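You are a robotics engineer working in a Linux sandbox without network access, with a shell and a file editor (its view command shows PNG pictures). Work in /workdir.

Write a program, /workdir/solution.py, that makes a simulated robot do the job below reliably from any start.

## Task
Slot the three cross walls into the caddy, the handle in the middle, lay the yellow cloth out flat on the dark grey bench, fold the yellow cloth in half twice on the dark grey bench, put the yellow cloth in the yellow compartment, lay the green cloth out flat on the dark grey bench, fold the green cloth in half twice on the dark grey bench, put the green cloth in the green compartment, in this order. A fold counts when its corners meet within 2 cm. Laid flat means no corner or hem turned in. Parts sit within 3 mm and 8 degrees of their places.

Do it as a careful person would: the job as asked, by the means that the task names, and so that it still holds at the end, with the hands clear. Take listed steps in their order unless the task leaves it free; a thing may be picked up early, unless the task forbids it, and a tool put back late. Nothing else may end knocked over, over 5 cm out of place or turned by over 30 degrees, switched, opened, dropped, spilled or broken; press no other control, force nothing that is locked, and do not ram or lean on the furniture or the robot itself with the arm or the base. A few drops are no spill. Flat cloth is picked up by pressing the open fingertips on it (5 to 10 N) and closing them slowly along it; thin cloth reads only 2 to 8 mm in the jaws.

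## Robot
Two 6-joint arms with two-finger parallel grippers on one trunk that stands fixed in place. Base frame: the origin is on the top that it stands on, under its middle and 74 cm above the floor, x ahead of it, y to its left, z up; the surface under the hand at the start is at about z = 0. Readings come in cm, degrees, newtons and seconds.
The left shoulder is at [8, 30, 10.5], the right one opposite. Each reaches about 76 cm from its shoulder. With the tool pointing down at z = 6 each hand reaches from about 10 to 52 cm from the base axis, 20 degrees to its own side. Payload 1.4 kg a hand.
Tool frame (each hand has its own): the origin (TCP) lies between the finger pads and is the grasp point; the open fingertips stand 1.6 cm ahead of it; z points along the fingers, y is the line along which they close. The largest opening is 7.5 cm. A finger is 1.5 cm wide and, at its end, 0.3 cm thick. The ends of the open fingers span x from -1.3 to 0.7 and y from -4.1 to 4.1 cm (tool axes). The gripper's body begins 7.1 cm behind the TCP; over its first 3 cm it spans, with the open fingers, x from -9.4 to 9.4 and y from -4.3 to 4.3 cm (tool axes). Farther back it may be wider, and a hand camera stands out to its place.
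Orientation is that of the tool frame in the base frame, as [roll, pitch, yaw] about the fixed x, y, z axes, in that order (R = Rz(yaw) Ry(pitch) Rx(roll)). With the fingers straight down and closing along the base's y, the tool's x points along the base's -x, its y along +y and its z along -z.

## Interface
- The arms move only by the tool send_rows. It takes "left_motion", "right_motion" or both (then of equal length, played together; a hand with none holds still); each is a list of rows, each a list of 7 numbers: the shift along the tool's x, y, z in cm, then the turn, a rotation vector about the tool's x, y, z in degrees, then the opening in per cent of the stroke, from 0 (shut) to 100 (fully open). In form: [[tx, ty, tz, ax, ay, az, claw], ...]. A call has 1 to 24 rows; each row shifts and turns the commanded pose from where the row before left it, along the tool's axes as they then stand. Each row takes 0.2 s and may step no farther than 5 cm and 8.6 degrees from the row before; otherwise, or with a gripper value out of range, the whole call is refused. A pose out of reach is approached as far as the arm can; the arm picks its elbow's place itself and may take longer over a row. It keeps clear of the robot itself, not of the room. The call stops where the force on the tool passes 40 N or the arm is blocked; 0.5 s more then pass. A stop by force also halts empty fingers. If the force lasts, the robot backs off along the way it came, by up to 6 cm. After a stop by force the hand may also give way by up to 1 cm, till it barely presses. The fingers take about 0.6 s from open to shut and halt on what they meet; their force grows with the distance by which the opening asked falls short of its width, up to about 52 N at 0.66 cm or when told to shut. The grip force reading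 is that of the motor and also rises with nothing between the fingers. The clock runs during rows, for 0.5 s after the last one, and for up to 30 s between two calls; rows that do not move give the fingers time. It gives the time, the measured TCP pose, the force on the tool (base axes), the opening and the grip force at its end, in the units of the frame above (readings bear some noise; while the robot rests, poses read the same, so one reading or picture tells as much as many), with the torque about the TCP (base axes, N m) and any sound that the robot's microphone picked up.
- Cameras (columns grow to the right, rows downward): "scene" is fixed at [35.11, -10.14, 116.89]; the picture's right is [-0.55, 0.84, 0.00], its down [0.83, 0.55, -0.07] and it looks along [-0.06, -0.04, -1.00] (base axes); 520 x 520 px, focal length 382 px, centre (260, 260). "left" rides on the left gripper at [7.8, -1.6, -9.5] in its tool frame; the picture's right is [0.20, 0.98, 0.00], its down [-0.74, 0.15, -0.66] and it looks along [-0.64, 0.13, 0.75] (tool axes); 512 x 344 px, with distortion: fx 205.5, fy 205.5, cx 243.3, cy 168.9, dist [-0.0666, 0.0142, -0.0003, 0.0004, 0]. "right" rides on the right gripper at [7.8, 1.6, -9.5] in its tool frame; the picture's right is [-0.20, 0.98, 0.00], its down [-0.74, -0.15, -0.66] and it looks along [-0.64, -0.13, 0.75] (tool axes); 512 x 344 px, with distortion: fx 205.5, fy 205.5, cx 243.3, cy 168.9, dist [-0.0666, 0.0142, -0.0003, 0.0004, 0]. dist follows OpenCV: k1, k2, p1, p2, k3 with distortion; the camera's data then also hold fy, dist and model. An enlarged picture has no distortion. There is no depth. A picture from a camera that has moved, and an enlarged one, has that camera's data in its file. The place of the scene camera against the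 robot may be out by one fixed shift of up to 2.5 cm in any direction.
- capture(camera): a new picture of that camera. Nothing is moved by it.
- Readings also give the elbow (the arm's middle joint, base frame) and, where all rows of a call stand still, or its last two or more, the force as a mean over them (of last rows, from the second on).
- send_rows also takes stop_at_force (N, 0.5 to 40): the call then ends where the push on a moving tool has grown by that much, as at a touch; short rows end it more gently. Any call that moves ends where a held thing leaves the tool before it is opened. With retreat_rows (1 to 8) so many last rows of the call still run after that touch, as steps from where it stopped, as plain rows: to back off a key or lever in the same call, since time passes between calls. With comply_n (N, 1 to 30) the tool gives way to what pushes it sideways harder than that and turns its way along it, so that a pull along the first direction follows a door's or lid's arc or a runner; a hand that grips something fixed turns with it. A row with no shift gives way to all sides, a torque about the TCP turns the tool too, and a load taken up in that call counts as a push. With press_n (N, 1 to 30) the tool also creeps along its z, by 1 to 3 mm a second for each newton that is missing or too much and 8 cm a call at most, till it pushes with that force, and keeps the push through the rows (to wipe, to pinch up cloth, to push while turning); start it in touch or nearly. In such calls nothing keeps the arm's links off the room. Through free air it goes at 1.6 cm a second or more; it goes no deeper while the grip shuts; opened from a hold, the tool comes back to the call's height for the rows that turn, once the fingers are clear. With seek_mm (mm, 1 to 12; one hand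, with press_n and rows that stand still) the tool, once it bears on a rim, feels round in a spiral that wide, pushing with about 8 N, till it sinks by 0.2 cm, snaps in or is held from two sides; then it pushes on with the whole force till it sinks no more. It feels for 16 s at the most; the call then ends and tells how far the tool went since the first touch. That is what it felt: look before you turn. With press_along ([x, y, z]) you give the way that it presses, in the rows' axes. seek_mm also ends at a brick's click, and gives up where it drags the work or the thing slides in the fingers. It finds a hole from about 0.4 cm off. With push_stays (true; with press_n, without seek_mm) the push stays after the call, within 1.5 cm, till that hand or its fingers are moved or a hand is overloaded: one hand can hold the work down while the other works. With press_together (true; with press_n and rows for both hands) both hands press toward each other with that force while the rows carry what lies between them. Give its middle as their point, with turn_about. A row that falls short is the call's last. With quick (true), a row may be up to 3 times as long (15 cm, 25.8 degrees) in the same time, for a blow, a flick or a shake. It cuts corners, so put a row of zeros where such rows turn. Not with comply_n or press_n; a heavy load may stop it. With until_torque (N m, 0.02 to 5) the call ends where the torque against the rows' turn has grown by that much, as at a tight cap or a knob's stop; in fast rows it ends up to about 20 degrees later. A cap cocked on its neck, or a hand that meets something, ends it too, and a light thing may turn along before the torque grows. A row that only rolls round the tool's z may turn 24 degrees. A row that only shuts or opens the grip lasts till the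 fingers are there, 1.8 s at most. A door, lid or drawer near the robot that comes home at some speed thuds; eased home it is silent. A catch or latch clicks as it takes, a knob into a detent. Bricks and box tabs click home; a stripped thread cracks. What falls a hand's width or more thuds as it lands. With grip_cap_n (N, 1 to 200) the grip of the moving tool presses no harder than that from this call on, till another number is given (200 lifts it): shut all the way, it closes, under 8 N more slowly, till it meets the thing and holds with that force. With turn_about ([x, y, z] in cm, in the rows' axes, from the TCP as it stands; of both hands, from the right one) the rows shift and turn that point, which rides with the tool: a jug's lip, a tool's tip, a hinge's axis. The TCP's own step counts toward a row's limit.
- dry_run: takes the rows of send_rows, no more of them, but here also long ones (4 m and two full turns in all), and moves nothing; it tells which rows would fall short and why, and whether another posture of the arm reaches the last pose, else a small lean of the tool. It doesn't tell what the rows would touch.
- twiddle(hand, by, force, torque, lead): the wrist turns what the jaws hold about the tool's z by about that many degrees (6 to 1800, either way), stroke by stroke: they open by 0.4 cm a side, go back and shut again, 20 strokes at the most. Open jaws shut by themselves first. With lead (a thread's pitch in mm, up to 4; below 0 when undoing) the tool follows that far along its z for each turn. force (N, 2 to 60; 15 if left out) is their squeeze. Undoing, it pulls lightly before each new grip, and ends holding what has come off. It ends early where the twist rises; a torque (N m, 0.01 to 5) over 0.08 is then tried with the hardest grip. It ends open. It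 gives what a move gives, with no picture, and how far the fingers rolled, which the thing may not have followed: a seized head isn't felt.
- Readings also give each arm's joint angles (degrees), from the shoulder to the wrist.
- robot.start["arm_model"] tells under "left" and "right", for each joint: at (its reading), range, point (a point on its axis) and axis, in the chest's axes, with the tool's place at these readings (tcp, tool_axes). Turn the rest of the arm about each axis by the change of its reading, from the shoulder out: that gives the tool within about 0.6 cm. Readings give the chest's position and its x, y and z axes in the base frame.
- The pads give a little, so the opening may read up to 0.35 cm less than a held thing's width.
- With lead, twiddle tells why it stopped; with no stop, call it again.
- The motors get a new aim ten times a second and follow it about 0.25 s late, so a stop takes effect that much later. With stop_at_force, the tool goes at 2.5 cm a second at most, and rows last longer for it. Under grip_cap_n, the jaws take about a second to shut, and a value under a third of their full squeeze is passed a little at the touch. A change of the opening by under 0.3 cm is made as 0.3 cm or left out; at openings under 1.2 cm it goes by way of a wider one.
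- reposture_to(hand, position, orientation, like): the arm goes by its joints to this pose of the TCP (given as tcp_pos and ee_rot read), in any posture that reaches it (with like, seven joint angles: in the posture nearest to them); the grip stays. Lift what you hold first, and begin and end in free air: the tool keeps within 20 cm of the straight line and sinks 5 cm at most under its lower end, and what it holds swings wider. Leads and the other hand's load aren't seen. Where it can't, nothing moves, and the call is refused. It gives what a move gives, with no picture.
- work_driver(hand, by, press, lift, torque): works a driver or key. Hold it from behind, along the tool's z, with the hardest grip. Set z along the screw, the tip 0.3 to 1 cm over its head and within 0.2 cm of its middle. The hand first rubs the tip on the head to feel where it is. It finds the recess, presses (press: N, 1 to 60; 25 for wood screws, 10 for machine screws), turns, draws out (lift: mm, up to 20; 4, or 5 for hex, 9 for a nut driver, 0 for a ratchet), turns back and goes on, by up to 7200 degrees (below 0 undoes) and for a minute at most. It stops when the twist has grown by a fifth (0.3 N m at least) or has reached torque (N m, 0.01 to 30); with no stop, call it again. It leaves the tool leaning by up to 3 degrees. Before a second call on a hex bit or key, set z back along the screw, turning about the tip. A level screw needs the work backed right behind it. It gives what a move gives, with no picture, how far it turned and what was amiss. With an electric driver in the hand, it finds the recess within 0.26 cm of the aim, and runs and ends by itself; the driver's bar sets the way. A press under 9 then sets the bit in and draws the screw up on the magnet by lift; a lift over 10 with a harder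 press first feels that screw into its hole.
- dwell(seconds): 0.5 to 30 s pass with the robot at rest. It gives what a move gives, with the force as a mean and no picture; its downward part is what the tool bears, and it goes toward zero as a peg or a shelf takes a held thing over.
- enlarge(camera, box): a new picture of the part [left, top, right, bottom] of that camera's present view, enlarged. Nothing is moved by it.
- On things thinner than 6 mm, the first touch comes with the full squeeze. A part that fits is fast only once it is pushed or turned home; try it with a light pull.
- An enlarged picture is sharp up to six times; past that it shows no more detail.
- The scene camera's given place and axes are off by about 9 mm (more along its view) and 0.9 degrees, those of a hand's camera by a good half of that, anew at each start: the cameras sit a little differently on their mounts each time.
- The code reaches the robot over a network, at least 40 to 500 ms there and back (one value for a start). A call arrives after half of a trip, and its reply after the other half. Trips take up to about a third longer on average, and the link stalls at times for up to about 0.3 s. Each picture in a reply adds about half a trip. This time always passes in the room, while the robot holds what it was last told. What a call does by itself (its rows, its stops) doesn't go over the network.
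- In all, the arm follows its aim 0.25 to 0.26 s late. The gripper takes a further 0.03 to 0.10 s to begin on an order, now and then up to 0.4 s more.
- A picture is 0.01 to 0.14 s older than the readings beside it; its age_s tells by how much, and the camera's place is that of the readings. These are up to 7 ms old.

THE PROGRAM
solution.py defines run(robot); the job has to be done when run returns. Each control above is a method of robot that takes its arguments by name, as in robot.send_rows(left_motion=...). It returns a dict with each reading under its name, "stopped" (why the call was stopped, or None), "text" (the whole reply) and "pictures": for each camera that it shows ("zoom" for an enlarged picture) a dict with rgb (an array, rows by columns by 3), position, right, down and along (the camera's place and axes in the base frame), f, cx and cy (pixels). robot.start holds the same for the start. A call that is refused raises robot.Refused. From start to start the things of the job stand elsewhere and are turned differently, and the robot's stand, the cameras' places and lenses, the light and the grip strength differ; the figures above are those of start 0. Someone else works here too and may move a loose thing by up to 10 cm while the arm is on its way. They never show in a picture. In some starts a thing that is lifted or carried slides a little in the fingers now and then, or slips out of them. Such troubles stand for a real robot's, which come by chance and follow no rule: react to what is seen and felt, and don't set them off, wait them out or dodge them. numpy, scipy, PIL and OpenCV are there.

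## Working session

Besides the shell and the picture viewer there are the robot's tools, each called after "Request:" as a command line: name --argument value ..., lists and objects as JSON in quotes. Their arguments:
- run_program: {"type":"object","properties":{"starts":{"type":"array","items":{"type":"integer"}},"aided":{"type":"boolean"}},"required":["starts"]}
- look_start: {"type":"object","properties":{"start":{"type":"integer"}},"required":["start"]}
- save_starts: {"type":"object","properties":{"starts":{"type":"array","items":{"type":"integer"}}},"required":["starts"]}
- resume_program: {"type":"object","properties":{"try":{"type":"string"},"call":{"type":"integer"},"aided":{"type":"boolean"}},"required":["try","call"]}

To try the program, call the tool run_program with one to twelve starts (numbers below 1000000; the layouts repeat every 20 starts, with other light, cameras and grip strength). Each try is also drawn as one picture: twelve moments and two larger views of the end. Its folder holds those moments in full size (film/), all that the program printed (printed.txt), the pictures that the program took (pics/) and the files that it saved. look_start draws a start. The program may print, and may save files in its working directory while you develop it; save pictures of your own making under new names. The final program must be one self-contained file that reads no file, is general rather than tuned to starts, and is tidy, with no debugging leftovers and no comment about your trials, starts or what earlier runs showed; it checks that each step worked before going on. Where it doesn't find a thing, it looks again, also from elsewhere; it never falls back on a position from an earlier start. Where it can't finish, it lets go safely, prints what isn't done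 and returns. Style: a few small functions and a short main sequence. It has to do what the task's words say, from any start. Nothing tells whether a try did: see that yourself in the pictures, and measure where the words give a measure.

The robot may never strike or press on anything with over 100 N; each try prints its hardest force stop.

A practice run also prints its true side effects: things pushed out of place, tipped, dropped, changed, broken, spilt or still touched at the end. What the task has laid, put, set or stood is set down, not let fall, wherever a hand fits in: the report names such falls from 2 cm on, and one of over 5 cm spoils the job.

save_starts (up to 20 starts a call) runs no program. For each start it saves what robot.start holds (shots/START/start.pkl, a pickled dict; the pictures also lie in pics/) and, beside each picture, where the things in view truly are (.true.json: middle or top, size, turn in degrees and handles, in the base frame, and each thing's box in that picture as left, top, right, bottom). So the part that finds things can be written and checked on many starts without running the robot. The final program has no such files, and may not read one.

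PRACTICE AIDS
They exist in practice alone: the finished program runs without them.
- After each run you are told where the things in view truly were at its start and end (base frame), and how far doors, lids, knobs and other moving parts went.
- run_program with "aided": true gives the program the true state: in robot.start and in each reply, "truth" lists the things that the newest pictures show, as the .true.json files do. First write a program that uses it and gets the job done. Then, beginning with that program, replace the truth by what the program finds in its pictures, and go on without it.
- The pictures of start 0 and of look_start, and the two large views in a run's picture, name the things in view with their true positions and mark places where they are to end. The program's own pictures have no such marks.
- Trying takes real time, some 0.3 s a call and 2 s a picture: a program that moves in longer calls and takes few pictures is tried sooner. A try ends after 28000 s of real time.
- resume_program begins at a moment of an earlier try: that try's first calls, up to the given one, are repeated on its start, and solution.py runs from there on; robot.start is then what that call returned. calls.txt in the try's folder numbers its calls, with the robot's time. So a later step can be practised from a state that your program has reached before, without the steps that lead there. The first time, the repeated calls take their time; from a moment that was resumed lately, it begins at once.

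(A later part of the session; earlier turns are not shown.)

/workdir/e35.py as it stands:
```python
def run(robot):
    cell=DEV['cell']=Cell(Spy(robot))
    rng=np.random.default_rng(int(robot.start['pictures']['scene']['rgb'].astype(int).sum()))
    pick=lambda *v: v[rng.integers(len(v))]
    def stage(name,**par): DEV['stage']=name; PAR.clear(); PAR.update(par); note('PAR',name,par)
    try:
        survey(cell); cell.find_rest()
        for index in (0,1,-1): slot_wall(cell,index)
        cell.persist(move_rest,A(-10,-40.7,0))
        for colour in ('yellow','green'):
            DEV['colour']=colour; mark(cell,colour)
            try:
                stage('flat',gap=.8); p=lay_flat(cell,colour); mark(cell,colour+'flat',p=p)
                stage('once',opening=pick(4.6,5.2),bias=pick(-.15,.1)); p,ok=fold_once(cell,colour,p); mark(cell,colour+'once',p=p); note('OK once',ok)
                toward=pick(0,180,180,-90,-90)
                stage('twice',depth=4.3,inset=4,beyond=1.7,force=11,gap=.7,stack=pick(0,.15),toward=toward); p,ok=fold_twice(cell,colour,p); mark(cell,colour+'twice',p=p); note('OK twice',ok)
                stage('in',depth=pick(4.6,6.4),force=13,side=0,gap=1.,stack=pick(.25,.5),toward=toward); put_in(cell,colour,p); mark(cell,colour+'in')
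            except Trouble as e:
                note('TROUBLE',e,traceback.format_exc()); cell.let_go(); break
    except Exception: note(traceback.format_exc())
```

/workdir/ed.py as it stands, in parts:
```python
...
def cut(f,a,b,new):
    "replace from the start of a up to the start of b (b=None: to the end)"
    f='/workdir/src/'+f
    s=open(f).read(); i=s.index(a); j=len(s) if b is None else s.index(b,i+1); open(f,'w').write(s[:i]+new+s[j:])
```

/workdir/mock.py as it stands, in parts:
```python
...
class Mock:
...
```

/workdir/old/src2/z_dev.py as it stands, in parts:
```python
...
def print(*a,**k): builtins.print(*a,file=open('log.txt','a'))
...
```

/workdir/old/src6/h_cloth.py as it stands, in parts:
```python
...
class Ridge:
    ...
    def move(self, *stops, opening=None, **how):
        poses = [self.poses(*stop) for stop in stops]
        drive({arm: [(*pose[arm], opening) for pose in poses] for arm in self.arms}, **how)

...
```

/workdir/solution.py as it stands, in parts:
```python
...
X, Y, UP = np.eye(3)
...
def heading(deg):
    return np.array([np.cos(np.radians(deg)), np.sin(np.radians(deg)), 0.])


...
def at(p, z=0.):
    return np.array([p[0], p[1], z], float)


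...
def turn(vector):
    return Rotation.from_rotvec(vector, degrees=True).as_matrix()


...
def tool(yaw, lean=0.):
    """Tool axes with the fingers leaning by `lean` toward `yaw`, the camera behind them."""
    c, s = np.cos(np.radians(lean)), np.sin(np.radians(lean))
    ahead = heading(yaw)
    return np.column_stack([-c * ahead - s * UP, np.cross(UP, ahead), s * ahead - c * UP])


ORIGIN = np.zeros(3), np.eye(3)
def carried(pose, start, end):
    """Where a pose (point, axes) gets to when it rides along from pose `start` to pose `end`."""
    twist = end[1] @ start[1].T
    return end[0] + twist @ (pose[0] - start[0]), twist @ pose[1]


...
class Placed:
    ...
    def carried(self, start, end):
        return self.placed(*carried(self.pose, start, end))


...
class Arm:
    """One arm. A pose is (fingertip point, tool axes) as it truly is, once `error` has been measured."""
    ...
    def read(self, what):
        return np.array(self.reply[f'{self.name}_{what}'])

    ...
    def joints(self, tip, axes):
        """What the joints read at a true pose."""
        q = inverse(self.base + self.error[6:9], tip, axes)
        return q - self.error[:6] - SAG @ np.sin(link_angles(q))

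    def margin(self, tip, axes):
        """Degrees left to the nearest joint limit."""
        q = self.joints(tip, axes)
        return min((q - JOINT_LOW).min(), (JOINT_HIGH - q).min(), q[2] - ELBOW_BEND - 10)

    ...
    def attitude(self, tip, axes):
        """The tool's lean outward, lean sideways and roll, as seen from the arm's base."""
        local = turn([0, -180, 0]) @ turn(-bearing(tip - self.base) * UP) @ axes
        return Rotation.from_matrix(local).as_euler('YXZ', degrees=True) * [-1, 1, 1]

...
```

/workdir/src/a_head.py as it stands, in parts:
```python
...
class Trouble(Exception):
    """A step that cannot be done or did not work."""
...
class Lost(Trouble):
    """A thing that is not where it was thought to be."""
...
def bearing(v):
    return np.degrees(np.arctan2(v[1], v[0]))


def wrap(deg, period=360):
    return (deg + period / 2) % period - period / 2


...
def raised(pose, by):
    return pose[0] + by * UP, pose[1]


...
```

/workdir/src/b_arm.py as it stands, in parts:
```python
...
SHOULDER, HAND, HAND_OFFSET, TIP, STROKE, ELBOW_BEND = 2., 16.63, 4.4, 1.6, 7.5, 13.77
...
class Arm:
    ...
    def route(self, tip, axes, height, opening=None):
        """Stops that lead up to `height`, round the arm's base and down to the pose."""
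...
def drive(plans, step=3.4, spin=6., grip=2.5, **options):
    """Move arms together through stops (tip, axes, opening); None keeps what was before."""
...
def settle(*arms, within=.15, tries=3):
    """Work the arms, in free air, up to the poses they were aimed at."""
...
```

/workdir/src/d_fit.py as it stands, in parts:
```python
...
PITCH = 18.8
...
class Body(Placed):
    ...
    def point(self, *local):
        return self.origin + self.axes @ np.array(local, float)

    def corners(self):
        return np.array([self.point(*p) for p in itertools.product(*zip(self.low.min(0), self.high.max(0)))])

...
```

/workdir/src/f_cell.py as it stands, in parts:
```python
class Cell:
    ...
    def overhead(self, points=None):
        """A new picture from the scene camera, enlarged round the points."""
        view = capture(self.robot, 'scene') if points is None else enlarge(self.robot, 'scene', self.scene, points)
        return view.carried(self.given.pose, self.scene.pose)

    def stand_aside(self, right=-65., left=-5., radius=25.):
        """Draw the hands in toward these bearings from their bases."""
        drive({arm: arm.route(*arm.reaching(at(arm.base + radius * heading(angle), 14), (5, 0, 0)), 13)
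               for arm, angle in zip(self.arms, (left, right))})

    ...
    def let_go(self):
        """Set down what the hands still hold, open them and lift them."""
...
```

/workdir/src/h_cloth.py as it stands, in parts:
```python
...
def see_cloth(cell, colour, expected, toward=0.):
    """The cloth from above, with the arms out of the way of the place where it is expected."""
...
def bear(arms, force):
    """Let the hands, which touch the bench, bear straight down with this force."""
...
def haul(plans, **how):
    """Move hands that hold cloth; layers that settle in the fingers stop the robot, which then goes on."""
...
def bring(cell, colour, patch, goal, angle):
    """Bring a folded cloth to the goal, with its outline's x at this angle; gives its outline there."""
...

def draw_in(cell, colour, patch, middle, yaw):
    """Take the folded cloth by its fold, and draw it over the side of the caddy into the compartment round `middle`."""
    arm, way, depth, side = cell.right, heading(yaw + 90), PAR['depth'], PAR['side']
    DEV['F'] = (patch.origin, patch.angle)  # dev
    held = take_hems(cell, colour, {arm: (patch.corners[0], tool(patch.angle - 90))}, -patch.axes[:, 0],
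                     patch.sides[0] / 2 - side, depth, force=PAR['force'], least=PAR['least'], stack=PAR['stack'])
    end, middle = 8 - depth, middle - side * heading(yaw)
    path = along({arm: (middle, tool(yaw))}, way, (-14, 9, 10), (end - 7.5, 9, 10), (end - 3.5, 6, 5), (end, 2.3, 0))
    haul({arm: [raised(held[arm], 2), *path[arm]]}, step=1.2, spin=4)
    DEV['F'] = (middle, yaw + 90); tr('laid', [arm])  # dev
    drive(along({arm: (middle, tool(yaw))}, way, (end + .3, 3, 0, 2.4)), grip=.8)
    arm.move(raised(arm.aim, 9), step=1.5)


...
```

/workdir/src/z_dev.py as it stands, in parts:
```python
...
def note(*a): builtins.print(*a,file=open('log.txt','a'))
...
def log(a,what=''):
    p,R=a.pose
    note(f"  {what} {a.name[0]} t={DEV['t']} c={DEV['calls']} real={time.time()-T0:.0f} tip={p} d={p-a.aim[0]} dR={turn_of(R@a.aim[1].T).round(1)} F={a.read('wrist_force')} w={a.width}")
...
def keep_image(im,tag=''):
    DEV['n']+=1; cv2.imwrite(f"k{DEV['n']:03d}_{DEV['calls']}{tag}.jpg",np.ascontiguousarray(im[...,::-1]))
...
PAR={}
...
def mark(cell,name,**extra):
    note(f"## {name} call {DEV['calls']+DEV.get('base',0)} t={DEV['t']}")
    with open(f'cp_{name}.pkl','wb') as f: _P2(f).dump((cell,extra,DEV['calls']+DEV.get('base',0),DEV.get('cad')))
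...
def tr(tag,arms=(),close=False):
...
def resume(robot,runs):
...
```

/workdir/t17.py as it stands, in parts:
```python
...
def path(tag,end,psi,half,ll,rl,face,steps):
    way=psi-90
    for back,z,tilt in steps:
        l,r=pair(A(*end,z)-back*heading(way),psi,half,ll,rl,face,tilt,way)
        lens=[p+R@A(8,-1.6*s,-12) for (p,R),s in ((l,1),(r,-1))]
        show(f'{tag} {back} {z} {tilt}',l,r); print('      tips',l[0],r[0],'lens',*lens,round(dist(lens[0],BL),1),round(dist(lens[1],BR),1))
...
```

```bash
cd /workdir; grep -h "^## yellowtwice" runs/072_start*/log.txt | head -12; for s in 80 81 82 84 87 88 89 90; do echo $s; grep -B3 "^## yellowtwice" runs/072_start$s/log.txt | grep "see yellow" | cut -c1-260; done; grep "^## " runs/062_start41/log.txt; tail -30 runs/072_start83/log.txt | cut -c1-220
```

```text
## yellowtwice call 241 t=401.6
## yellowtwice call 278 t=541.5
## yellowtwice call 205 t=349.4
## yellowtwice call 229 t=457.6
## yellowtwice call 222 t=410.3
## yellowtwice call 312 t=541.3
## yellowtwice call 245 t=399.6
## yellowtwice call 231 t=404.1
## yellowtwice call 210 t=401.6
## yellowtwice call 226 t=402.9
## yellowtwice call 225 t=425.6
80
  see yellow at [ 24.76 -16.21] 177.2 size [14.34 15.28] area 197 sides [13.14 13.5  14.07 13.37] fill [0.29 0.3  0.33 0.37] TRUE open 0.28 top 1.7 d [0.5 1.  1.  1.3 1.4 1.5] corners [ 17.7 -22.5   0.2] [ 18.  -22.8   0.5] [ 18.8 -22.6   1. ] [ 18.1 -21.6   0
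81
  see yellow at [ 24.83 -16.73] -93.2 size [14.97 14.42] area 195 sides [13.84 13.97 13.58 13.38] fill [0.3  0.31 0.31 0.27] TRUE open 0.28 top 2.0 d [0.6 0.9 1.  1.1 1.2 1.4] corners [ 18.2 -23.3   0.2] [ 18.1 -23.1   0.8] [ 19.  -22.9   1.3] [ 18.9 -22.7   0
82
  see yellow at [ 24.6 -17.2] 0.0 size [14.2 15. ] area 195 sides [14.   13.5  13.5  13.61] fill [0.31 0.35 0.27 0.29] TRUE open 0.27 top 1.8 d [0.5 1.  1.1 1.4 1.4 1.6] corners [ 17.8 -24.    0.2] [ 18.  -24.2   0.6] [ 18.8 -23.9   1.2] [ 18.1 -22.9   0.1]
84
  see yellow at [ 24.24 -16.51] -95.7 size [14.91 14.87] area 202 sides [13.74 13.8  13.77 13.09] fill [0.31 0.32 0.37 0.29] TRUE open 0.28 top 2.0 d [0.6 1.1 1.2 1.3 1.6 1.6] corners [ 16.5 -22.8   0.2] [ 16.5 -23.2   0.6] [ 17.6 -23.    0.8] [ 16.9 -21.7   0
87
  see yellow at [ 23.71 -17.08] 178.9 size [14.25 15.42] area 195 sides [13.5  13.59 14.   13.66] fill [0.28 0.3  0.31 0.32] TRUE open 0.27 top 1.8 d [0.5 0.9 1.  1.1 1.3 1.3] corners [ 16.  -23.5   0.2] [ 16.2 -23.8   0.5] [ 16.7 -23.4   1.1] [ 16.4 -22.6   0
88
  see yellow at [ 24.44 -17.68] -84.8 size [15.17 14.25] area 196 sides [13.76 13.94 13.49 13.4 ] fill [0.3  0.33 0.32 0.28] TRUE open 0.28 top 2.2 d [0.4 0.9 0.9 0.9 1.  1.2] corners [ 18.  -25.1   0.2] [ 17.6 -25.    0.3] [ 18.4 -24.8   0.9] [ 18.5 -24.3   0
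89
  see yellow at [ 24.9 -17.2] 180.0 size [14.8 14.6] area 197 sides [13.46 13.8  13.92 13.61] fill [0.27 0.3  0.32 0.33] TRUE open 0.28 top 2.0 d [0.4 0.9 1.1 1.2 1.2 1.3] corners [ 18.1 -24.1   0.2] [ 18.1 -24.4   0.4] [ 19.  -24.1   1.1] [ 18.9 -23.6   0.1]
90
  see yellow at [ 23.74 -18.15] 183.4 size [14.63 15.1 ] area 198 sides [13.2  13.75 14.2  13.82] fill [0.29 0.29 0.32 0.31] TRUE open 0.28 top 2.2 d [0.5 0.9 1.1 1.2 1.4 1.4] corners [ 17.6 -25.2   0.2] [ 17.4 -25.5   0.5] [ 18.1 -25.1   1.3] [ 18.1 -24.4   0
## wall0 call 14 t=25.8
## wall1 call 40 t=66.1
## wall-1 call 74 t=112.6
## rest call 105 t=157.7
## yellow call 117 t=181.7
## yellowflat call 129 t=213.3
## yellowonce call 155 t=258.0
## yellowtwice call 213 t=351.3
## yellowin call 257 t=427.6
## green call 257 t=427.6
## greenflat call 276 t=476.5
## greenonce call 304 t=519.5
## greentwice call 362 t=612.9
## greenin call 424 t=714.8
   locate share 0.58 moved [0.46 0.43 0.4 ] [ 0.19 -0.33 -0.68]
  align off [1.3  0.52 1.79] true [-0.7  -0.2   6.55] yaw 0 tilt 1 z [6.9, 10.7] caddy [31.2, 5.6] 90.0
   locate share 0.60 moved [0.39 0.29 0.5 ] [ 0.16 -0.22 -0.37]
    tilt 0 share 0.03
    tilt -3 share 0.03
    tilt 3 share 0.03
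    tilt -7 share 0.05
    tilt 7 share 0.05
    tilt -11 share 0.05
    tilt 11 share 0.05
   shares 0.53 0.53 0.05 moved [ 0.88 -0.   -0.5 ] [ 0.   -3.55  0.02]
Traceback (most recent call last):
  File "solution.py", line 1634, in run
    for index in (0,1,-1): slot_wall(cell,index)
                           ~~~~~~~~~^^^^^^^^^^^^
  File "solution.py", line 1038, in slot_wall
    cell.persist(seat_wall, wall, index, flip)
    ~~~~~~~~~~~~^^^^^^^^^^^^^^^^^^^^^^^^^^^^^^
  File "solution.py", line 778, in persist
    return step(self, *what)
  File "solution.py", line 994, in seat_wall
    wall, caddy = align_wall(cell, wall, goal)
                  ~~~~~~~~~~^^^^^^^^^^^^^^^^^^
  File "solution.py", line 931, in align_wall
    wall = sight_wall(cell, wall.carried(ORIGIN, pose), caddy).carried(pose, ORIGIN)
           ~~~~~~~~~~^^^^^^^^^^^^^^^^^^^^^^^^^^^^^^^^^^^^^^^^^
  File "solution.py", line 893, in sight_wall
    raise Lost('the wall is not to be seen')
<run_path>.Lost: the wall is not to be seen
```

```bash
cd /workdir; cat mockc.py | head -80; cat pics.py; cat mont.py; cat mk.sh
```

```text
# whole pipeline offline, with a made-up cloth
import sys,pickle,os,numpy as np
from mock import Mock
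def go(n,show):
    g={}; exec(open('/workdir/solution.py').read(),g); os.chdir('/workdir'); m=Mock(n)
    os.makedirs('/tmp/mock',exist_ok=True); os.chdir('/tmp/mock'); os.system('rm -f *')
    fit0=g['fit']
    g['fit']=lambda v,b,w,o=(),**k: fit0(v,b,w,o,**k) if v.size[0]==v.size[1] else (b,.5)
    g['Arm'].width=property(lambda a: float(a.read('gripper_width')) if a.read('gripper_width')>.25 else type('W',(float,),{'__lt__':lambda s,o:o>.3,'__gt__':lambda s,o:True})(.4))
    g['solve_errors']=lambda arms,s,c:(c,[1]*6)
    S={}
    def see(cell,colour,expected,toward=0.):
        cell.stand_aside(); st=g['DEV']['stage']; k=S[colour,st]=S.get((colour,st),0)+1; g['DEV']['view']=None
        s={'flat':(28.4,28.4),'once':(14.2,28.4),'twice':(14,28) if k==1 else (14,14),'in':(14,14)}[st]; ang=toward-ANG
        if st=='flat' and k>1: expected=np.array([32.5,-25.1,0])
        if st=='flat' and k==1: ang=30
        if st=='flat' and k==2: s=(SP,SP); expected=np.array([43-SP/2,-23.5,0])
        G=g['ground_grid']((-s[0]/2-1,-s[1]/2-1),(s[0]/2+1,s[1]/2+1),.2); mask=(abs(G[...,0])<s[0]/2)&(abs(G[...,1])<s[1]/2)
        return g['Patch'](G@g['turn']([0,0,-ang])+expected,mask,toward)
    g['see_cloth']=see; g['sight_hem']=lambda cell,v,c,corner,o,i,s,d=0:corner+i*s; g['tr']=g['keep_patch']=g['cloth_patch']=lambda *a:None
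    if SKIP: g['slot_wall']=lambda cell,i:(cell.slotted.append(i),cell.waiting.pop(),setattr(cell,'rest',g['rest_with'](cell.waiting).placed(*cell.rest.pose)))
    g['run'](m); L=[l for l in open('log.txt') if l.startswith(('##','== move','Trou','  File','RETRY',' spread','   span','   STOP','   TEXT')) or 'Error' in l or 'Trouble' in l]; print(n,''.join(L)[-show:])
ANG=float(os.environ.get('ANG',0)); SKIP=int(os.environ.get('SKIP',1)); SP=float(os.environ.get('SP',20))
for n in sys.argv[2:]: go(int(n),int(sys.argv[1]))
# pics.py RUN stage tag offset(s) : montage of kept pictures at record n+offset
from an3 import *
import cv2,os
run,stage,tag=sys.argv[1:4]; pat=sys.argv[4]; cols=int(sys.argv[5]); sc=float(sys.argv[6]); only=sys.argv[7].split(',') if len(sys.argv)>7 else None
ims=[]
for st,c,sg,g in load(run):
    if sg!=stage or tag not in g or (only and st+c[0] not in only): continue
    for p in pat.split(','):
        fs=[f for f in sorted(glob.glob(f'runs/{run}_start{st}/k*{p}.jpg')) if int(os.path.basename(f)[1:4])<=g[tag]['n']]
        im=cv2.resize(cv2.imread(fs[-1]),None,fx=sc,fy=sc,interpolation=cv2.INTER_AREA); cv2.putText(im,st+c[0],(3,14),0,.5,(255,0,255),1); ims.append(im)
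h,w=max(i.shape[0] for i in ims),max(i.shape[1] for i in ims)
M=np.zeros(((len(ims)+cols-1)//cols*h,cols*w,3),np.uint8)
for k,i in enumerate(ims): M[k//cols*h:k//cols*h+i.shape[0],k%cols*w:k%cols*w+i.shape[1]]=i
cv2.imwrite('v/m.png',M)
import sys
from PIL import Image, ImageDraw
def mont(files, out, cols=3, scale=1.0):
    ims=[Image.open(f).convert('RGB') for f in files]
    ims=[i.resize((int(i.width*scale),int(i.height*scale)),Image.LANCZOS) for i in ims]
    w=max(i.width for i in ims); h=max(i.height for i in ims)
    rows=(len(ims)+cols-1)//cols
    M=Image.new('RGB',(w*cols,h*rows))
    for k,(i,f) in enumerate(zip(ims,files)):
        ImageDraw.Draw(i).text((3,3),f.split('/')[-1],fill=(255,0,255))
        M.paste(i,(k%cols*w,k//cols*h))
    M.save(out)
if __name__=='__main__':
    mont(sys.argv[4:],sys.argv[1],int(sys.argv[2]),float(sys.argv[3]))
cd /workdir; cat src/[a-y]_*.py src/z_dev.py $1 > solution.py
```

```bash
cd /workdir; cat > /tmp/k1.py <<'E'
import sys; sys.path.insert(0,'/workdir')
import numpy as np
from mock import Mock
g={}; exec(open('/workdir/solution.py').read(),g); globals().update(g)
m=Mock(0); L,R=Arm(m,'left'),Arm(m,'right')
for fold in ([30,-19],[34,-19],[26,-17],[26,-19]):
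  for yaw in (-90,-70):
    for lean in (50,60):
      for roll in (90,-90):
        axes=tool(yaw,lean)@turn(roll*UP); tip=at(fold,1.5)+2*heading(yaw)
        print(fold,yaw,lean,roll,L.joints(tip,axes).round(0),round(L.margin(tip,axes)),L.attitude(tip,axes).round(0))
for p in ([35.4,10],[40.4,10],[16.6,10],[21.6,10],[16.6,-8],[40,-8]):
    for lean in (0,30,50):
      for roll in (90,-90):
        axes=tool(-90,lean)@turn(roll*UP); tip=at(p,3)
        print(p,lean,roll,L.joints(tip,axes).round(0),round(L.margin(tip,axes)),'lens',L.eye.carried(ORIGIN,(tip,axes)).origin.round(0))
E
python3 /tmp/k1.py
```

```text
[30, -19] -90 50 90 [-62.  32. 107.  -6. -21. 109.] 9 [ 47.  19. 107.]
[30, -19] -90 50 -90 [-53.  41.  91.   5. -28. -64.] 54 [ 47.  19. -73.]
[30, -19] -90 60 90 [-61.  33. 116. -26. -25. 106.] 12 [ 57.  22. 103.]
[30, -19] -90 60 -90 [-51.  41. 100. -15. -33. -68.] 50 [ 57.  22. -77.]
[30, -19] -70 50 90 [-68.  32. 107. -10.  -1.  91.] 27 [50.  5. 94.]
[30, -19] -70 50 -90 [-56.  35. 103.  -7. -10. -81.] 37 [ 50.   5. -86.]
[30, -19] -70 60 90 [-68.  33. 116. -30.  -2.  91.] 27 [60.  5. 93.]
[30, -19] -70 60 -90 [-56.  35. 113. -27. -12. -83.] 35 [ 60.   5. -87.]
[34, -19] -90 50 90 [-57.  35. 100.  -2. -24. 112.] 6 [ 46.  22. 109.]
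[34, -19] -90 50 -90 [-49.  46.  81.  11. -30. -61.] 57 [ 46.  22. -71.]
[34, -19] -90 60 90 [-56.  36. 110. -21. -29. 109.] 9 [ 57.  25. 105.]
[34, -19] -90 60 -90 [-47.  46.  91.  -9. -36. -65.] 52 [ 57.  25. -75.]
[34, -19] -70 50 90 [-63.  35. 102.  -7.  -5.  94.] 24 [50.  7. 96.]
[34, -19] -70 50 -90 [-52.  39.  95.  -3. -13. -78.] 40 [ 50.   7. -84.]
[34, -19] -70 60 90 [-63.  36. 111. -28.  -6.  94.] 24 [60.  8. 95.]
[34, -19] -70 60 -90 [-52.  39. 105. -23. -16. -81.] 37 [ 60.   8. -85.]
[26, -17] -90 50 90 [-66.  26. 118. -11. -18. 106.] 12 [ 48.  17. 105.]
[26, -17] -90 50 -90 [-55.  33. 104.  -2. -26. -66.] 52 [ 48.  17. -75.]
[26, -17] -90 60 90 [-65.  27. 126. -31. -22. 103.] 15 [ 58.  19. 102.]
[26, -17] -90 60 -90 [-54.  34. 113. -22. -31. -70.] 48 [ 58.  19. -78.]
[26, -17] -70 50 90 [-72.  27. 116. -13.   2.  88.] 30 [50.  2. 92.]
[26, -17] -70 50 -90 [-60.  28. 114. -12.  -8. -83.] 35 [ 50.   2. -88.]
[26, -17] -70 60 90 [-73.  29. 125. -34.   2.  89.] 29 [60.  3. 91.]
[26, -17] -70 60 -90 [-59.  29. 123. -33.  -9. -85.] 33 [ 60.   3. -89.]
[26, -19] -90 50 90 [-67.  29. 112.  -9. -17. 105.] 13 [ 48.  16. 104.]
[26, -19] -90 50 -90 [-57.  36.  99.  -1. -25. -67.] 51 [ 48.  16. -76.]
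[26, -19] -90 60 90 [-66.  30. 121. -30. -21. 102.] 16 [ 58.  18. 101.]
[26, -19] -90 60 -90 [-55.  37. 108. -20. -30. -71.] 47 [ 58.  18. -79.]
[26, -19] -70 50 90 [-73.  30. 111. -11.   3.  88.] 30 [50.  2. 91.]
[26, -19] -70 50 -90 [-61.  31. 110. -10.  -7. -84.] 34 [ 50.   2. -89.]
[26, -19] -70 60 90 [-73.  31. 120. -32.   3.  88.] 30 [60.  2. 91.]
[26, -19] -70 60 -90 [-61.  32. 119. -31.  -8. -85.] 33 [ 60.   2. -89.]
[35.4, 10] 0 90 [-39.  13. 108.  59.   0. 141.] -23 lens [43. 12. 14.]
[35.4, 10] 0 -90 [-31.  28.  87.  65.   0. -31.] 23 lens [28.  8. 14.]
[35.4, 10] 30 90 [-24.   2. 127.  38. -27. 153.] -35 lens [43. 17. 12.]
[35.4, 10] 30 -90 [-18.  19. 106.  44. -28. -20.] 44 lens [28. 14. 13.]
[35.4, 10] 50 90 [-14.   3. 137.  24. -48. 159.] -41 lens [43. 20.  9.]
[35.4, 10] 50 -90 [-10.  21. 115.  33. -49. -16.] 39 lens [28. 17. 11.]
[40.4, 10] 0 90 [-34.  21.  97.  61.   0. 146.] -28 lens [48. 12. 14.]
[40.4, 10] 0 -90 [-27.  39.  70.  71.   0. -27.] 17 lens [33.  8. 14.]
[40.4, 10] 30 90 [-20.  12. 116.  41. -28. 157.] -39 lens [48. 17. 12.]
[40.4, 10] 30 -90 [-16.  29.  91.  50. -29. -18.] 38 lens [33. 14. 13.]
[40.4, 10] 50 90 [-11.  13. 125.  29. -49. 163.] -45 lens [48. 20.  9.]
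[40.4, 10] 50 -90 [ -9.  30. 100.  39. -49. -14.] 39 lens [33. 17. 11.]
[16.6, 10] 0 90 [-73. -11. 133.  58.   0. 107.] 11 lens [24. 12. 14.]
[16.6, 10] 0 -90 [-53.  -2. 125.  57.   0. -53.] 31 lens [ 9.  8. 14.]
[16.6, 10] 30 90 [-60. -42. 156.  38. -14. 116.] 2 lens [24. 17. 12.]
[16.6, 10] 30 -90 [-36. -21. 146.  35. -24. -40.] 29 lens [ 9. 14. 13.]
[16.6, 10] 50 90 [-44. -61. 171.  30. -33. 123.] -5 lens [24. 20.  9.]
[16.6, 10] 50 -90 [-22. -23. 158.  20. -45. -32.] 17 lens [ 9. 17. 11.]
[21.6, 10] 0 90 [-61.  -6. 129.  57.   0. 119.] -1 lens [29. 12. 14.]
[21.6, 10] 0 -90 [-45.   5. 117.  57.   0. -45.] 31 lens [14.  8. 14.]
[21.6, 10] 30 90 [-44. -30. 151.  36. -21. 132.] -14 lens [29. 17. 12.]
[21.6, 10] 30 -90 [-29.  -9. 138.  36. -26. -32.] 37 lens [14. 14. 13.]
[21.6, 10] 50 90 [-28. -37. 165.  22. -42. 140.] -22 lens [29. 20.  9.]
[21.6, 10] 50 -90 [-17.  -8. 148.  21. -47. -25.] 27 lens [14. 17. 11.]
[16.6, -8] 0 90 [-81.  27.  89.  64.   0.  99.] 19 lens [24. -6. 14.]
[16.6, -8] 0 -90 [-68.  32.  81.  67.   0. -68.] 21 lens [  9. -10.  14.]
[16.6, -8] 30 90 [-78.   3. 128.  19.  -6. 101.] 17 lens [24. -1. 12.]
[16.6, -8] 30 -90 [-63.  10. 120.  23. -13. -66.] 52 lens [ 9. -4. 13.]
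[16.6, -8] 50 90 [-76.  -2. 149. -16. -11.  99.] 19 lens [24.  2.  9.]
[16.6, -8] 50 -90 [-58.   5. 141. -11. -24. -68.] 34 lens [ 9. -1. 11.]
[40, -8] 0 90 [-52.  53.  46.  81.   0. 128.] -10 lens [48. -6. 14.]
[40, -8] 0 -90 [-45.  71.  14.  95.   0. -45.] -10 lens [ 32. -10.  14.]
[40, -8] 30 90 [-44.  29.  94.  36. -21. 132.] -14 lens [48. -1. 12.]
[40, -8] 30 -90 [-37.  45.  67.  49. -24. -41.] 39 lens [32. -4. 13.]
[40, -8] 50 90 [-39.  24. 113.   5. -36. 128.] -10 lens [48.  2.  9.]
[40, -8] 50 -90 [-32.  38.  90.  20. -40. -44.] 48 lens [32. -1. 11.]
```

```bash
cd /workdir; mkdir -p old/src13; cp src/* old/src13/; PYTHONPATH=. python3 - <<'E'
from ed import *
cut('h_cloth.py','def draw_in(',None,'''def blade(yaw, lean):
    """Tool axes with the fingers leaning toward `yaw`, one above the other."""
    return tool(yaw, lean) @ turn(-90 * UP)


def scoop(cell, patch):
    """Push the left hand's lower finger under the fold while the right hand holds the cloth down, and grip all layers."""
    left, right = cell.arms
    way, fold, axes = -patch.axes[:, 0], patch.corners[[0, 3]].mean(0), blade(patch.angle + 180, PAR['lean'])

    def under(ahead, height, opening):
        return fold + ahead * way + height * UP - (opening / 2 + .3) * axes[:, 1], axes, opening

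    pin, wide = (fold + PAR['pin'] * way + .3 * UP, tool(patch.angle, 20)), PAR['opening']
    drive({left: left.route(*under(-2, 6, wide)[:2], 14, wide), right: right.route(*raised(pin, 5), 10, STROKE)})
    left.move(under(-2, 1.2, wide), step=1.5)
    settle(left, tries=2)
    right.move(raised(pin, 1.5), step=1.5)
    right.move(pin, step=.6)
    bear([right], 5)
    left.move(under(-2, 0, wide), step=.4)
    bear([left], PAR['force']); log(left, 'down'); tr('before', [left])  # dev
    left.move(under(PAR['depth'], 0, wide), step=.4); log(left, 'under'); tr('under', cell.arms)  # dev
    bear([right], 0)
    right.move((at(right.aim[0], 5),), (at(right.aim[0] + 8 * way, 12),), step=2)
    bear([left], 0)
    left.move(under(PAR['depth'], .3, 0), under(PAR['depth'], .3, 0), grip=1)
    log(left, 'gripped'); tr('pinched', [left])  # dev
    if left.width < .25:
        left.move(under(PAR['depth'], .3, wide), under(-2, 1, wide), step=1)
        raise Lost('the fingers did not get all the layers')


def draw_in(cell, middle, yaw):
    """Draw the held cloth over the side of the caddy into the compartment round `middle`."""
    arm, way, end = cell.left, heading(yaw + 90), 7.6 - PAR['depth']
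    path = [(middle + ahead * way + height * UP, blade(yaw - 90, lean))
            for ahead, height, lean in ((-19, 11, 40), (-12, 13, 30), (end - 7.5, 10, 30), (end - 3.5, 6.5, 30), (end, 2.6, 30))]
    haul({arm: [raised(arm.aim, 3), *path[:3]]}, step=1.4, spin=4)
    DEV['F'] = (middle, yaw + 90); tr('hung', [arm])  # dev
    haul({arm: path[3:]}, step=1.2, spin=4)
    tr('laid', [arm])  # dev
    tip, axes = arm.aim
    arm.move((tip - .5 * axes[:, 1], axes, 1.8), (tip - .5 * axes[:, 1] - 6 * axes[:, 2],), grip=.8, step=1)
    arm.move((at(arm.aim[0], 13),), step=2)


def put_in(cell, colour, patch):
    """Turn the cloth's fold toward its compartment and put it in."""
    middle, yaw = cell.caddy.point((1 if colour == 'yellow' else -1) * PITCH / 2, 0, 0), wrap(bearing(cell.caddy.axes[:, 0]), 180)
    place = at([cell.right.base[0] + 24, cell.caddy.origin[1] - 30])
    for attempt in range(2):
        patch = bring(cell, colour, patch, place, yaw + 90)
        mark(cell, colour + 'ready', p=patch); DEV['F'] = (patch.origin, patch.angle)  # dev
        try:
            scoop(cell, patch)
            break
        except (Lost, Stopped) as trouble:
            note('RETRY put_in', repr(trouble))  # dev
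            cell.let_go()
            patch = see_cloth(cell, colour, place, yaw + 90)
    else:
        raise Trouble(f'the {colour} cloth could not be picked up')
    draw_in(cell, middle, yaw)
    cell.stand_aside()
    keep_image(cell.overhead(cell.caddy.corners()).rgb, 'e'); tr('done')  # dev
''')
E
cat > e36.py <<'E'


def run(robot):
    cell,ex,run_,name=resume(robot,[f'{i:03d}' for i in range(62,200)])
    colour=DEV['colour']; DEV['stage']='in'
    try:
        PAR.update(lean=55,pin=5,opening=3.2,force=3,depth=2.2)
        put_in(cell,colour,ex['p'])
    except Exception: note(traceback.format_exc())
E
sed -i "s/stage('in',depth=pick(4.6,6.4).*toward=toward);/stage('in',lean=55,pin=5,opening=3.2,force=3,depth=2.2);/; s/toward=pick(0,180,180,-90,-90)/toward=0/" e35.py; bash mk.sh e35.py; time python3 mockc.py 900 0 5; grep -n "toward" e32.py e34.py | head -3; grep "see yellow" runs/062_start41/log.txt | tail -5 | cut -c1-100
```

```text
0 ] [ -0.     0.   -30.38] -> [ -5.84 -43.1    0.75] [ -0.     0.   -12.12]
## yellow call 27 t=47.0
 spread [ 43.  -13.5   0. ] [ 43.  -33.3   0. ] angle 0
   span 19.7 taut 20.4 w [0.4, 0.4]
   span 21.2 taut 21.8 w [0.4, 0.4]
   span 22.7 taut 23.2 w [0.4, 0.4]
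   span 24.2 taut 24.7 w [0.4, 0.4]
   span 25.7 taut 26.2 w [0.4, 0.4]
## yellowflat call 75 t=136.4
## yellowonce call 98 t=179.0
## yellowtwice call 156 t=283.2
## yellowready call 174 t=319.8
## yellowin call 197 t=371.0
## green call 197 t=371.0
 spread [ 43.  -13.5   0. ] [ 43.  -33.3   0. ] angle 0
   span 19.7 taut 20.4 w [0.4, 0.4]
   span 21.2 taut 21.8 w [0.4, 0.4]
   span 22.7 taut 23.2 w [0.4, 0.4]
   span 24.2 taut 24.7 w [0.4, 0.4]
   span 25.7 taut 26.2 w [0.4, 0.4]
## greenflat call 245 t=458.4
## greenonce call 268 t=501.0
## greentwice call 326 t=605.2
## greenready call 344 t=641.8
## greenin call 367 t=693.0

5   -0.      0.   -106.16] -> [ -5.2  -40.7    0.75] [ -0.     0.   -46.31]
## yellow call 27 t=51.0
 spread [ 43.  -13.5   0. ] [ 43.  -33.3   0. ] angle 0
   span 19.7 taut 20.4 w [0.4, 0.4]
   span 21.2 taut 21.8 w [0.4, 0.4]
   span 22.7 taut 23.2 w [0.4, 0.4]
   span 24.2 taut 24.7 w [0.4, 0.4]
   span 25.7 taut 26.2 w [0.4, 0.4]
## yellowflat call 75 t=140.2
## yellowonce call 98 t=182.8
## yellowtwice call 156 t=287.0
## yellowready call 174 t=323.4
## yellowin call 197 t=374.4
## green call 197 t=374.4
 spread [ 43.  -13.5   0. ] [ 43.  -33.3   0. ] angle 0
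   span 19.7 taut 20.4 w [0.4, 0.4]
   span 21.2 taut 21.8 w [0.4, 0.4]
   span 22.7 taut 23.2 w [0.4, 0.4]
   span 24.2 taut 24.7 w [0.4, 0.4]
   span 25.7 taut 26.2 w [0.4, 0.4]
## greenflat call 245 t=462.0
## greenonce call 268 t=504.6
## greentwice call 326 t=608.8
## greenready call 344 t=645.2
## greenin call 367 t=696.8

  see yellow at [ 32.26 -24.66] 1.7 size [29.3  28.94] area 784 sides [27.78 27.97 27.79 27.77] TRUE
  see yellow at [ 24.65 -24.79] 2.3 size [14.98 29.17] area 393 sides [27.93 14.05 27.77 14.15] TRUE
  see yellow at [ 32.11 -17.27] -85.3 size [14.59 28.81] area 387 sides [27.55 13.95 27.85 13.92] TR
  see yellow at [ 23.44 -18.19] 5.9 size [14.41 15.1 ] area 197 sides [14.04 13.62 13.42 13.82] TRUE
  see yellow at [ 40.07 -16.12] 89.1 size [14.56 14.7 ] area 201 sides [14.15 13.75 13.45 13.92] TRU
real	0m23.959s
user	0m24.414s
sys	0m0.264s
```

```bash
cd /workdir; bash mk.sh e36.py; python3 -c "exec(open('solution.py').read())"; ls runs | grep 062_start41
```

```text
062_start41
```

Request:
resume_program --try "062_start41" --call 213 --aided true

```text
start 41: the program ran to its end; ended at 433 s after 48 calls; force stops 0; side effects: none; picture: runs/073_start41/film.png
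truly, at the start (base frame, cm): end wall middle [19.2, -18.5, 2.3], turned 155.0 degrees; handle wall middle [20.5, -15.6, 3.6], turned 155.0 degrees; end wall middle [21.9, -12.7, 2.3], turned 155.0 degrees; yellow cloth middle [38.9, -61.6, 0.0], its own corners [[54.2, -75.4, 0.1], [52.8, -47.3, 0.1], [24.5, -48.3, 0.1], [25.8, -76.4, 0.1]], 100% lying open; yellow compartment top [40.4, 5.5, 0.5], turned 90.0 degrees; green cloth middle [13.1, -65.6, 0.1], its own corners [[29.8, -77.7, 0.1], [25.4, -49.9, 0.2], [-2.7, -53.9, 0.1], [1.7, -81.7, 0.1]], 100% lying open; green compartment top [21.6, 5.5, 0.5], turned 90.0 degrees; wall rest middle [20.5, -15.6, 0.8], turned 65.0 degrees; cloth caddy middle [31.0, 5.5, 2.0], turned 90.0 degrees
truly, at the end (base frame, cm): end wall middle [49.7, 5.7, 2.3], turned -90.0 degrees; handle wall middle [30.9, 5.5, 3.6], turned -90.0 degrees; end wall middle [12.1, 5.5, 2.3], turned -90.0 degrees; yellow cloth middle [39.6, 6.2, 0.8], its own corners [[46.5, -0.9, 0.7], [46.0, -0.8, 1.0], [46.0, 0.1, 1.0], [45.6, -0.4, 0.6]], 27% lying open; dark grey bench top [18.5, -29.0, 0.0], turned 90.0 degrees; yellow compartment top [40.3, 5.7, 0.5], turned 90.0 degrees; green cloth middle [13.1, -65.6, 0.0], its own corners [[29.8, -77.7, 0.1], [25.4, -49.9, 0.1], [-2.7, -53.9, 0.1], [1.7, -81.7, 0.1]], 100% lying open; green compartment top [21.5, 5.6, 0.5], turned 90.0 degrees; cloth caddy middle [30.9, 5.6, 2.0], turned 90.0 degrees; wall rest middle [-9.7, -40.2, 0.8], turned -121.0 degrees; wipes carton middle [-8.0, 24.0, 5.5], turned 86.0 degrees
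```

```bash
cd /workdir; cut -c1-250 runs/073_start41/log.txt; cd runs/073_start41; ls k*; python3 ../../mont.py ../../v/m.png 3 0.9 $(ls k* | grep -v c.jpg)
```

```text
resumed 062_start41 yellowtwice 351.4 0.0999999999999659
  touch r t=360.2 c=5 real=443 tip=[ 23.36 -18.24   0.36] d=[-0.07 -0.05  0.26] dR=[-0.1  0.5 -0.1] F=[-0.3  0.5  4.5] w=7.51
  level 0.34 push 8.0 r t=361.6 c=6 real=447 tip=[ 23.35 -18.28   0.3 ] d=[-0.08 -0.09  0.2 ] dR=[-0.1  0.5 -0.1] F=[-0.7  1.3 12.1] w=7.51
  level 0.16 push 8.0 r t=362.4 c=7 real=449 tip=[ 23.35 -18.24   0.29] d=[-0.09 -0.05  0.22] dR=[ 0.5  0.8 -0.1] F=[-2.2 -0.9 10.4] w=7.51
  level -0.44 push 8.0 r t=363.2 c=8 real=451 tip=[ 23.38 -18.22   0.35] d=[-0.06 -0.03  0.31] dR=[0.8 0.8 0.1] F=[-0.6 -3.2  8.6] w=7.48
  level -0.36 push 8.0 r t=364.1 c=9 real=455 tip=[ 23.41 -18.27   0.35] d=[-0.03 -0.08  0.34] dR=[ 0.2  0.8 -0.1] F=[-0.4 -0.9  9.3] w=7.48
  level -0.15 push 8.0 r t=364.9 c=10 real=458 tip=[ 23.4  -18.27   0.31] d=[-0.03 -0.08  0.33] dR=[0.4 0.5 0. ] F=[ 2.   0.7 11.6] w=7.48
  level 0.23 push 8.0 r t=365.7 c=11 real=460 tip=[ 23.39 -18.27   0.3 ] d=[-0.05 -0.09  0.35] dR=[ 0.2  0.2 -0.1] F=[ 1.5  2.6 10.3] w=7.51
  swivelled 85 r t=373.8 c=14 real=485 tip=[ 29.41 -24.21   0.24] d=[-0.59 -0.15  0.32] dR=[-0.2  1.3 -1.7] F=[-4.4  0.2 10.7] w=7.48
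  see yellow at [ 29.82 -23.82] 92.0 size [14.58 14.63] area 200 sides [14.17 13.78 13.37 13.75] fill [0.29 0.31 0.31 0.3 ] TRUE open 0.3 top 1.9 d [0.5 0.9 1.  1.  1.1 1.1] corners [ 37.1 -30.9   0.2] [ 37.  -30.9   0.7] [ 37.  -29.9   0.6] [ 36.3 -
## yellowready call 232 t=384.1
  down l t=402.5 c=29 real=525 tip=[ 29.4  -16.08   1.73] d=[-0.09  0.04  0.17] dR=[-0.3  0.  -0.3] F=[ 0.9 -0.5  5.9] w=3.25
   before   w [3.25 7.51] d [0.5 0.9 1.  1.1 1.1 1.1] P [-7.3 -7.   0.2] [-7.3 -7.   0.7] [-6.3 -7.1  0.6] [-6.8 -6.2  0.1]
  under l t=405.4 c=31 real=536 tip=[ 30.6  -18.28   1.65] d=[0.96 2.04 0.09] dR=[2.4 2.  1.4] F=[-1.3 23.4 15.5] w=3.28
   under    w [3.28 7.51] d [0.5 0.9 1.  1.1 1.1 1.1] P [-7.3 -7.   0.2] [-7.3 -7.   0.7] [-6.3 -7.1  0.6] [-6.8 -6.2  0.1]
  gripped l t=412.6 c=37 real=556 tip=[ 29.74 -19.8    1.48] d=[ 0.13 -0.41  0.93] dR=[-1.9 -0.7 -0.4] F=[ 0.2 -0.8  3.2] w=0.29
   pinched  w [0.29 7.51] d [0.4 0.9 0.9 1.1 1.1 1.3] P [-7.6 -7.   0.2] [-7.5 -6.9  0.6] [-6.4 -6.8  0.5] [-7.2 -6.2  0.1]
   hung     w [0.29 7.51] d [1.  1.  1.3 1.4 1.6 1.6] P [-12.1  -6.4   2.9] [-12.4  -5.9   3.7] [-11.4  -5.9   4. ] [-11.4  -5.4   2.5]
   laid     w [0.29 7.51] d [0.6 0.7 0.8 0.9 1.  1.1] P [-6.5 -6.2  0.7] [-6.5 -5.7  1.1] [-5.6 -5.7  1. ] [-6.  -5.3  0.6]
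   done     w [1.77 7.51] d [0.6 0.7 0.8 0.9 1.  1.2] P [-6.5 -6.2  0.7] [-6.4 -5.7  1. ] [-5.5 -5.7  1. ] [-6.  -5.3  0.6]
k001_19c.jpg
k002_30bel.jpg
k003_32unl.jpg
k004_33unr.jpg
k005_38pil.jpg
k006_41hul.jpg
k007_43lal.jpg
k008_48e.jpg
```

View /workdir/v/m.png

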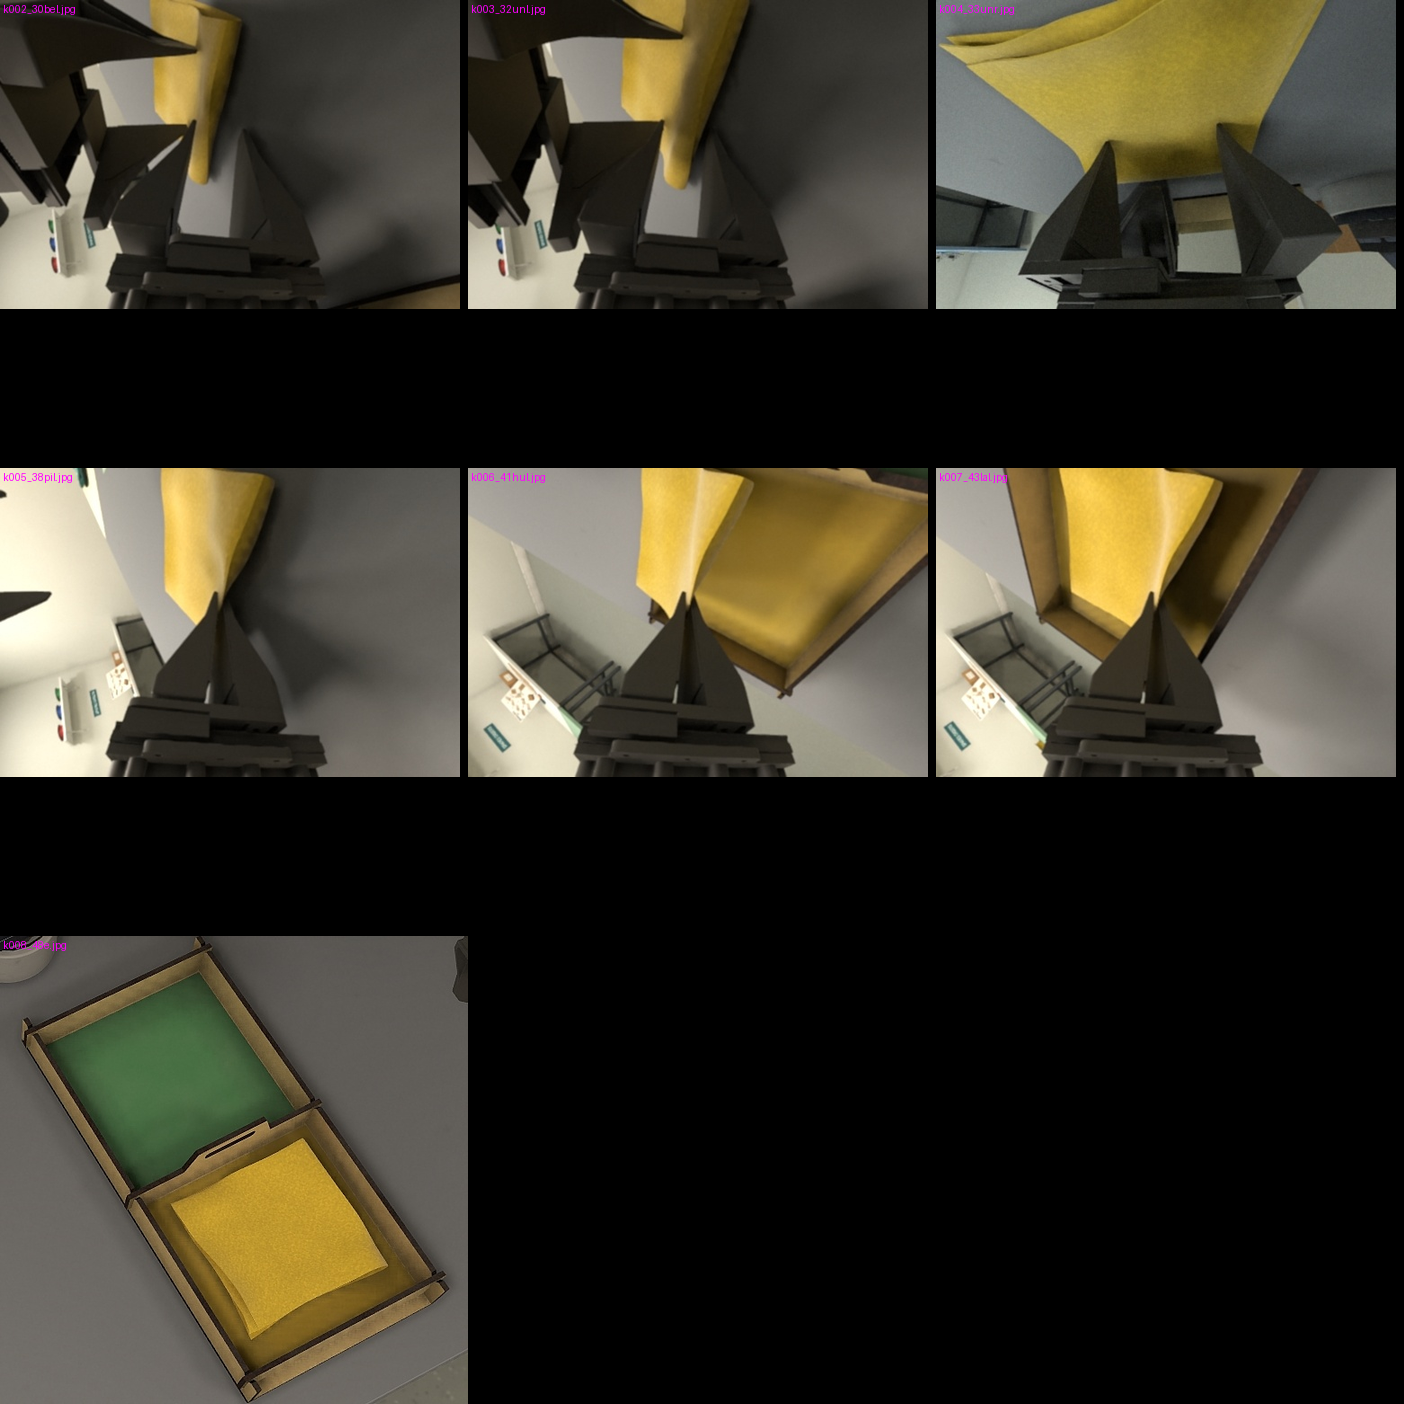

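```bash
cd /workdir; ls runs | cut -c1-3 | uniq -c | awk '$1>3{printf "%s:%s ",$2,$1}'; echo; for f in runs/0[4-7]*_start*/log.txt; do awk -v f=$(basename $(dirname $f)) '/SHIFT/{gsub(/[\[\]]/," "); n=split($0,a," "); dx=a[7]-a[4]; dy=a[8]-a[5]; d=sqrt(dx*dx+dy*dy); if (d>2.5 && d<12 && a[n]<60) print f,$0}' $f; done | cut -c1-140 | head -30; echo; grep -h "STOP" runs/0[5-7]*_start*/log.txt | sed 's/STOP [0-9]* //; s/[0-9.]\+/N/g' | sort | uniq -c | sort -rn | head; echo; grep -h "RETRY" runs/0[5-7]*_start*/log.txt | sed 's/[0-9.]\+/N/g' | cut -c1-120 | sort | uniq -c | sort -rn | head -20
```

```text
012:12 013:4 014:8 015:6 017:6 021:4 022:12 025:8 036:8 037:8 039:8 048:8 049:8 051:10 057:12 058:12 061:12 062:12 070:12 071:12 072:12 
058_start24    SHIFT wall rest   23.1 -24.  127.     29.2 -19.2 130.   call 49
062_start44    SHIFT wall rest   23.1 -24.  127.     29.3 -19.4 130.   call 49
071_start84    SHIFT wall rest   24.  -24.1 127.     28.1 -23.1 128.   call 40
071_start86    SHIFT wall rest   26.8 -19.7  75.     29.  -17.9  73.   call 45
071_start89    SHIFT wall rest   23.4 -14.6  94.     24.5 -12.3  91.   call 29
072_start84    SHIFT wall rest   23.1 -24.  127.     26.5 -21.4 130.   call 56

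     84    stopped in row N (right hand): the held thing left the tool; the commanded pose is now the measured one
     19    stopped in row N (left hand): the held thing left the tool; the commanded pose is now the measured one
     13    stopped in row N (right hand): the force on the tool passed its limit at N N (the readings are from after the stop); the commanded pose is now the me
      7    stopped in row N (left hand): the force on the tool changed by as much as was asked (hand on the other arm); the commanded pose now lies on the row's 
      6    stopped in row N (left hand): the arm was blocked (hand on the other arm); the commanded pose is now the measured one
      3    stopped in row N (right hand): the arm was blocked; the commanded pose is now the measured one
      2    stopped in row N (right hand): the force on the tool passed its limit at N N (the readings are from after the stop) (hand on the other arm); the comm
      1    stopped in row N (right hand): the force on the tool changed by as much as was asked (hand on the other arm); the commanded pose now lies on the row's
      1    stopped in row N (left hand): the arm was blocked; the commanded pose is now the measured one
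      1    stopped (right hand): the held thing left the tool; the commanded pose is now the measured one

     49 RETRY lay_flat Stopped('a pose was out of reach')
     41 RETRY put_in Lost('the fingers did not get all the layers')
     25 RETRY lay_flat Lost('the yellow cloth is not where it was')
     23 RETRY lay_flat Slipped('the cloth is not in the fingers')
     17 RETRY twice
     15 RETRY move_rest Lost('the fingers missed')
     13 RETRY lay_flat Lost('the green cloth is not where it was')
      9 RETRY move_rest Stopped('stopped in row N (right hand): the force on the tool passed its limit at N N (the readings are 
      7 RETRY seat_wall Trouble('a wall does not go down in its slot')
      7 RETRY seat_wall Lost('the wall is not to be seen')
      6 RETRY put_in Slipped('the cloth is not in the fingers')
      6 RETRY lay_flat Stopped('stopped in row N (left hand): the arm was blocked (hand on the other arm); the commanded pose is
      5 RETRY lay_flat Lost('the fingers did not get all the layers')
      2 RETRY take_wall Slipped('stopped in row N (right hand): the held thing left the tool; the commanded pose is now the meas
      2 RETRY seat_wall Lost('a part is not where it was')
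      2 RETRY move_rest Stopped('a pose was out of reach')
      2 RETRY move_rest Slipped('stopped in row N (right hand): the held thing left the tool; the commanded pose is now the meas
      2 RETRY lay_flat Stopped('stopped in row N (right hand): the force on the tool passed its limit at N N (the readings are f
      1 RETRY move_rest Lost('a part is not where it was')
```

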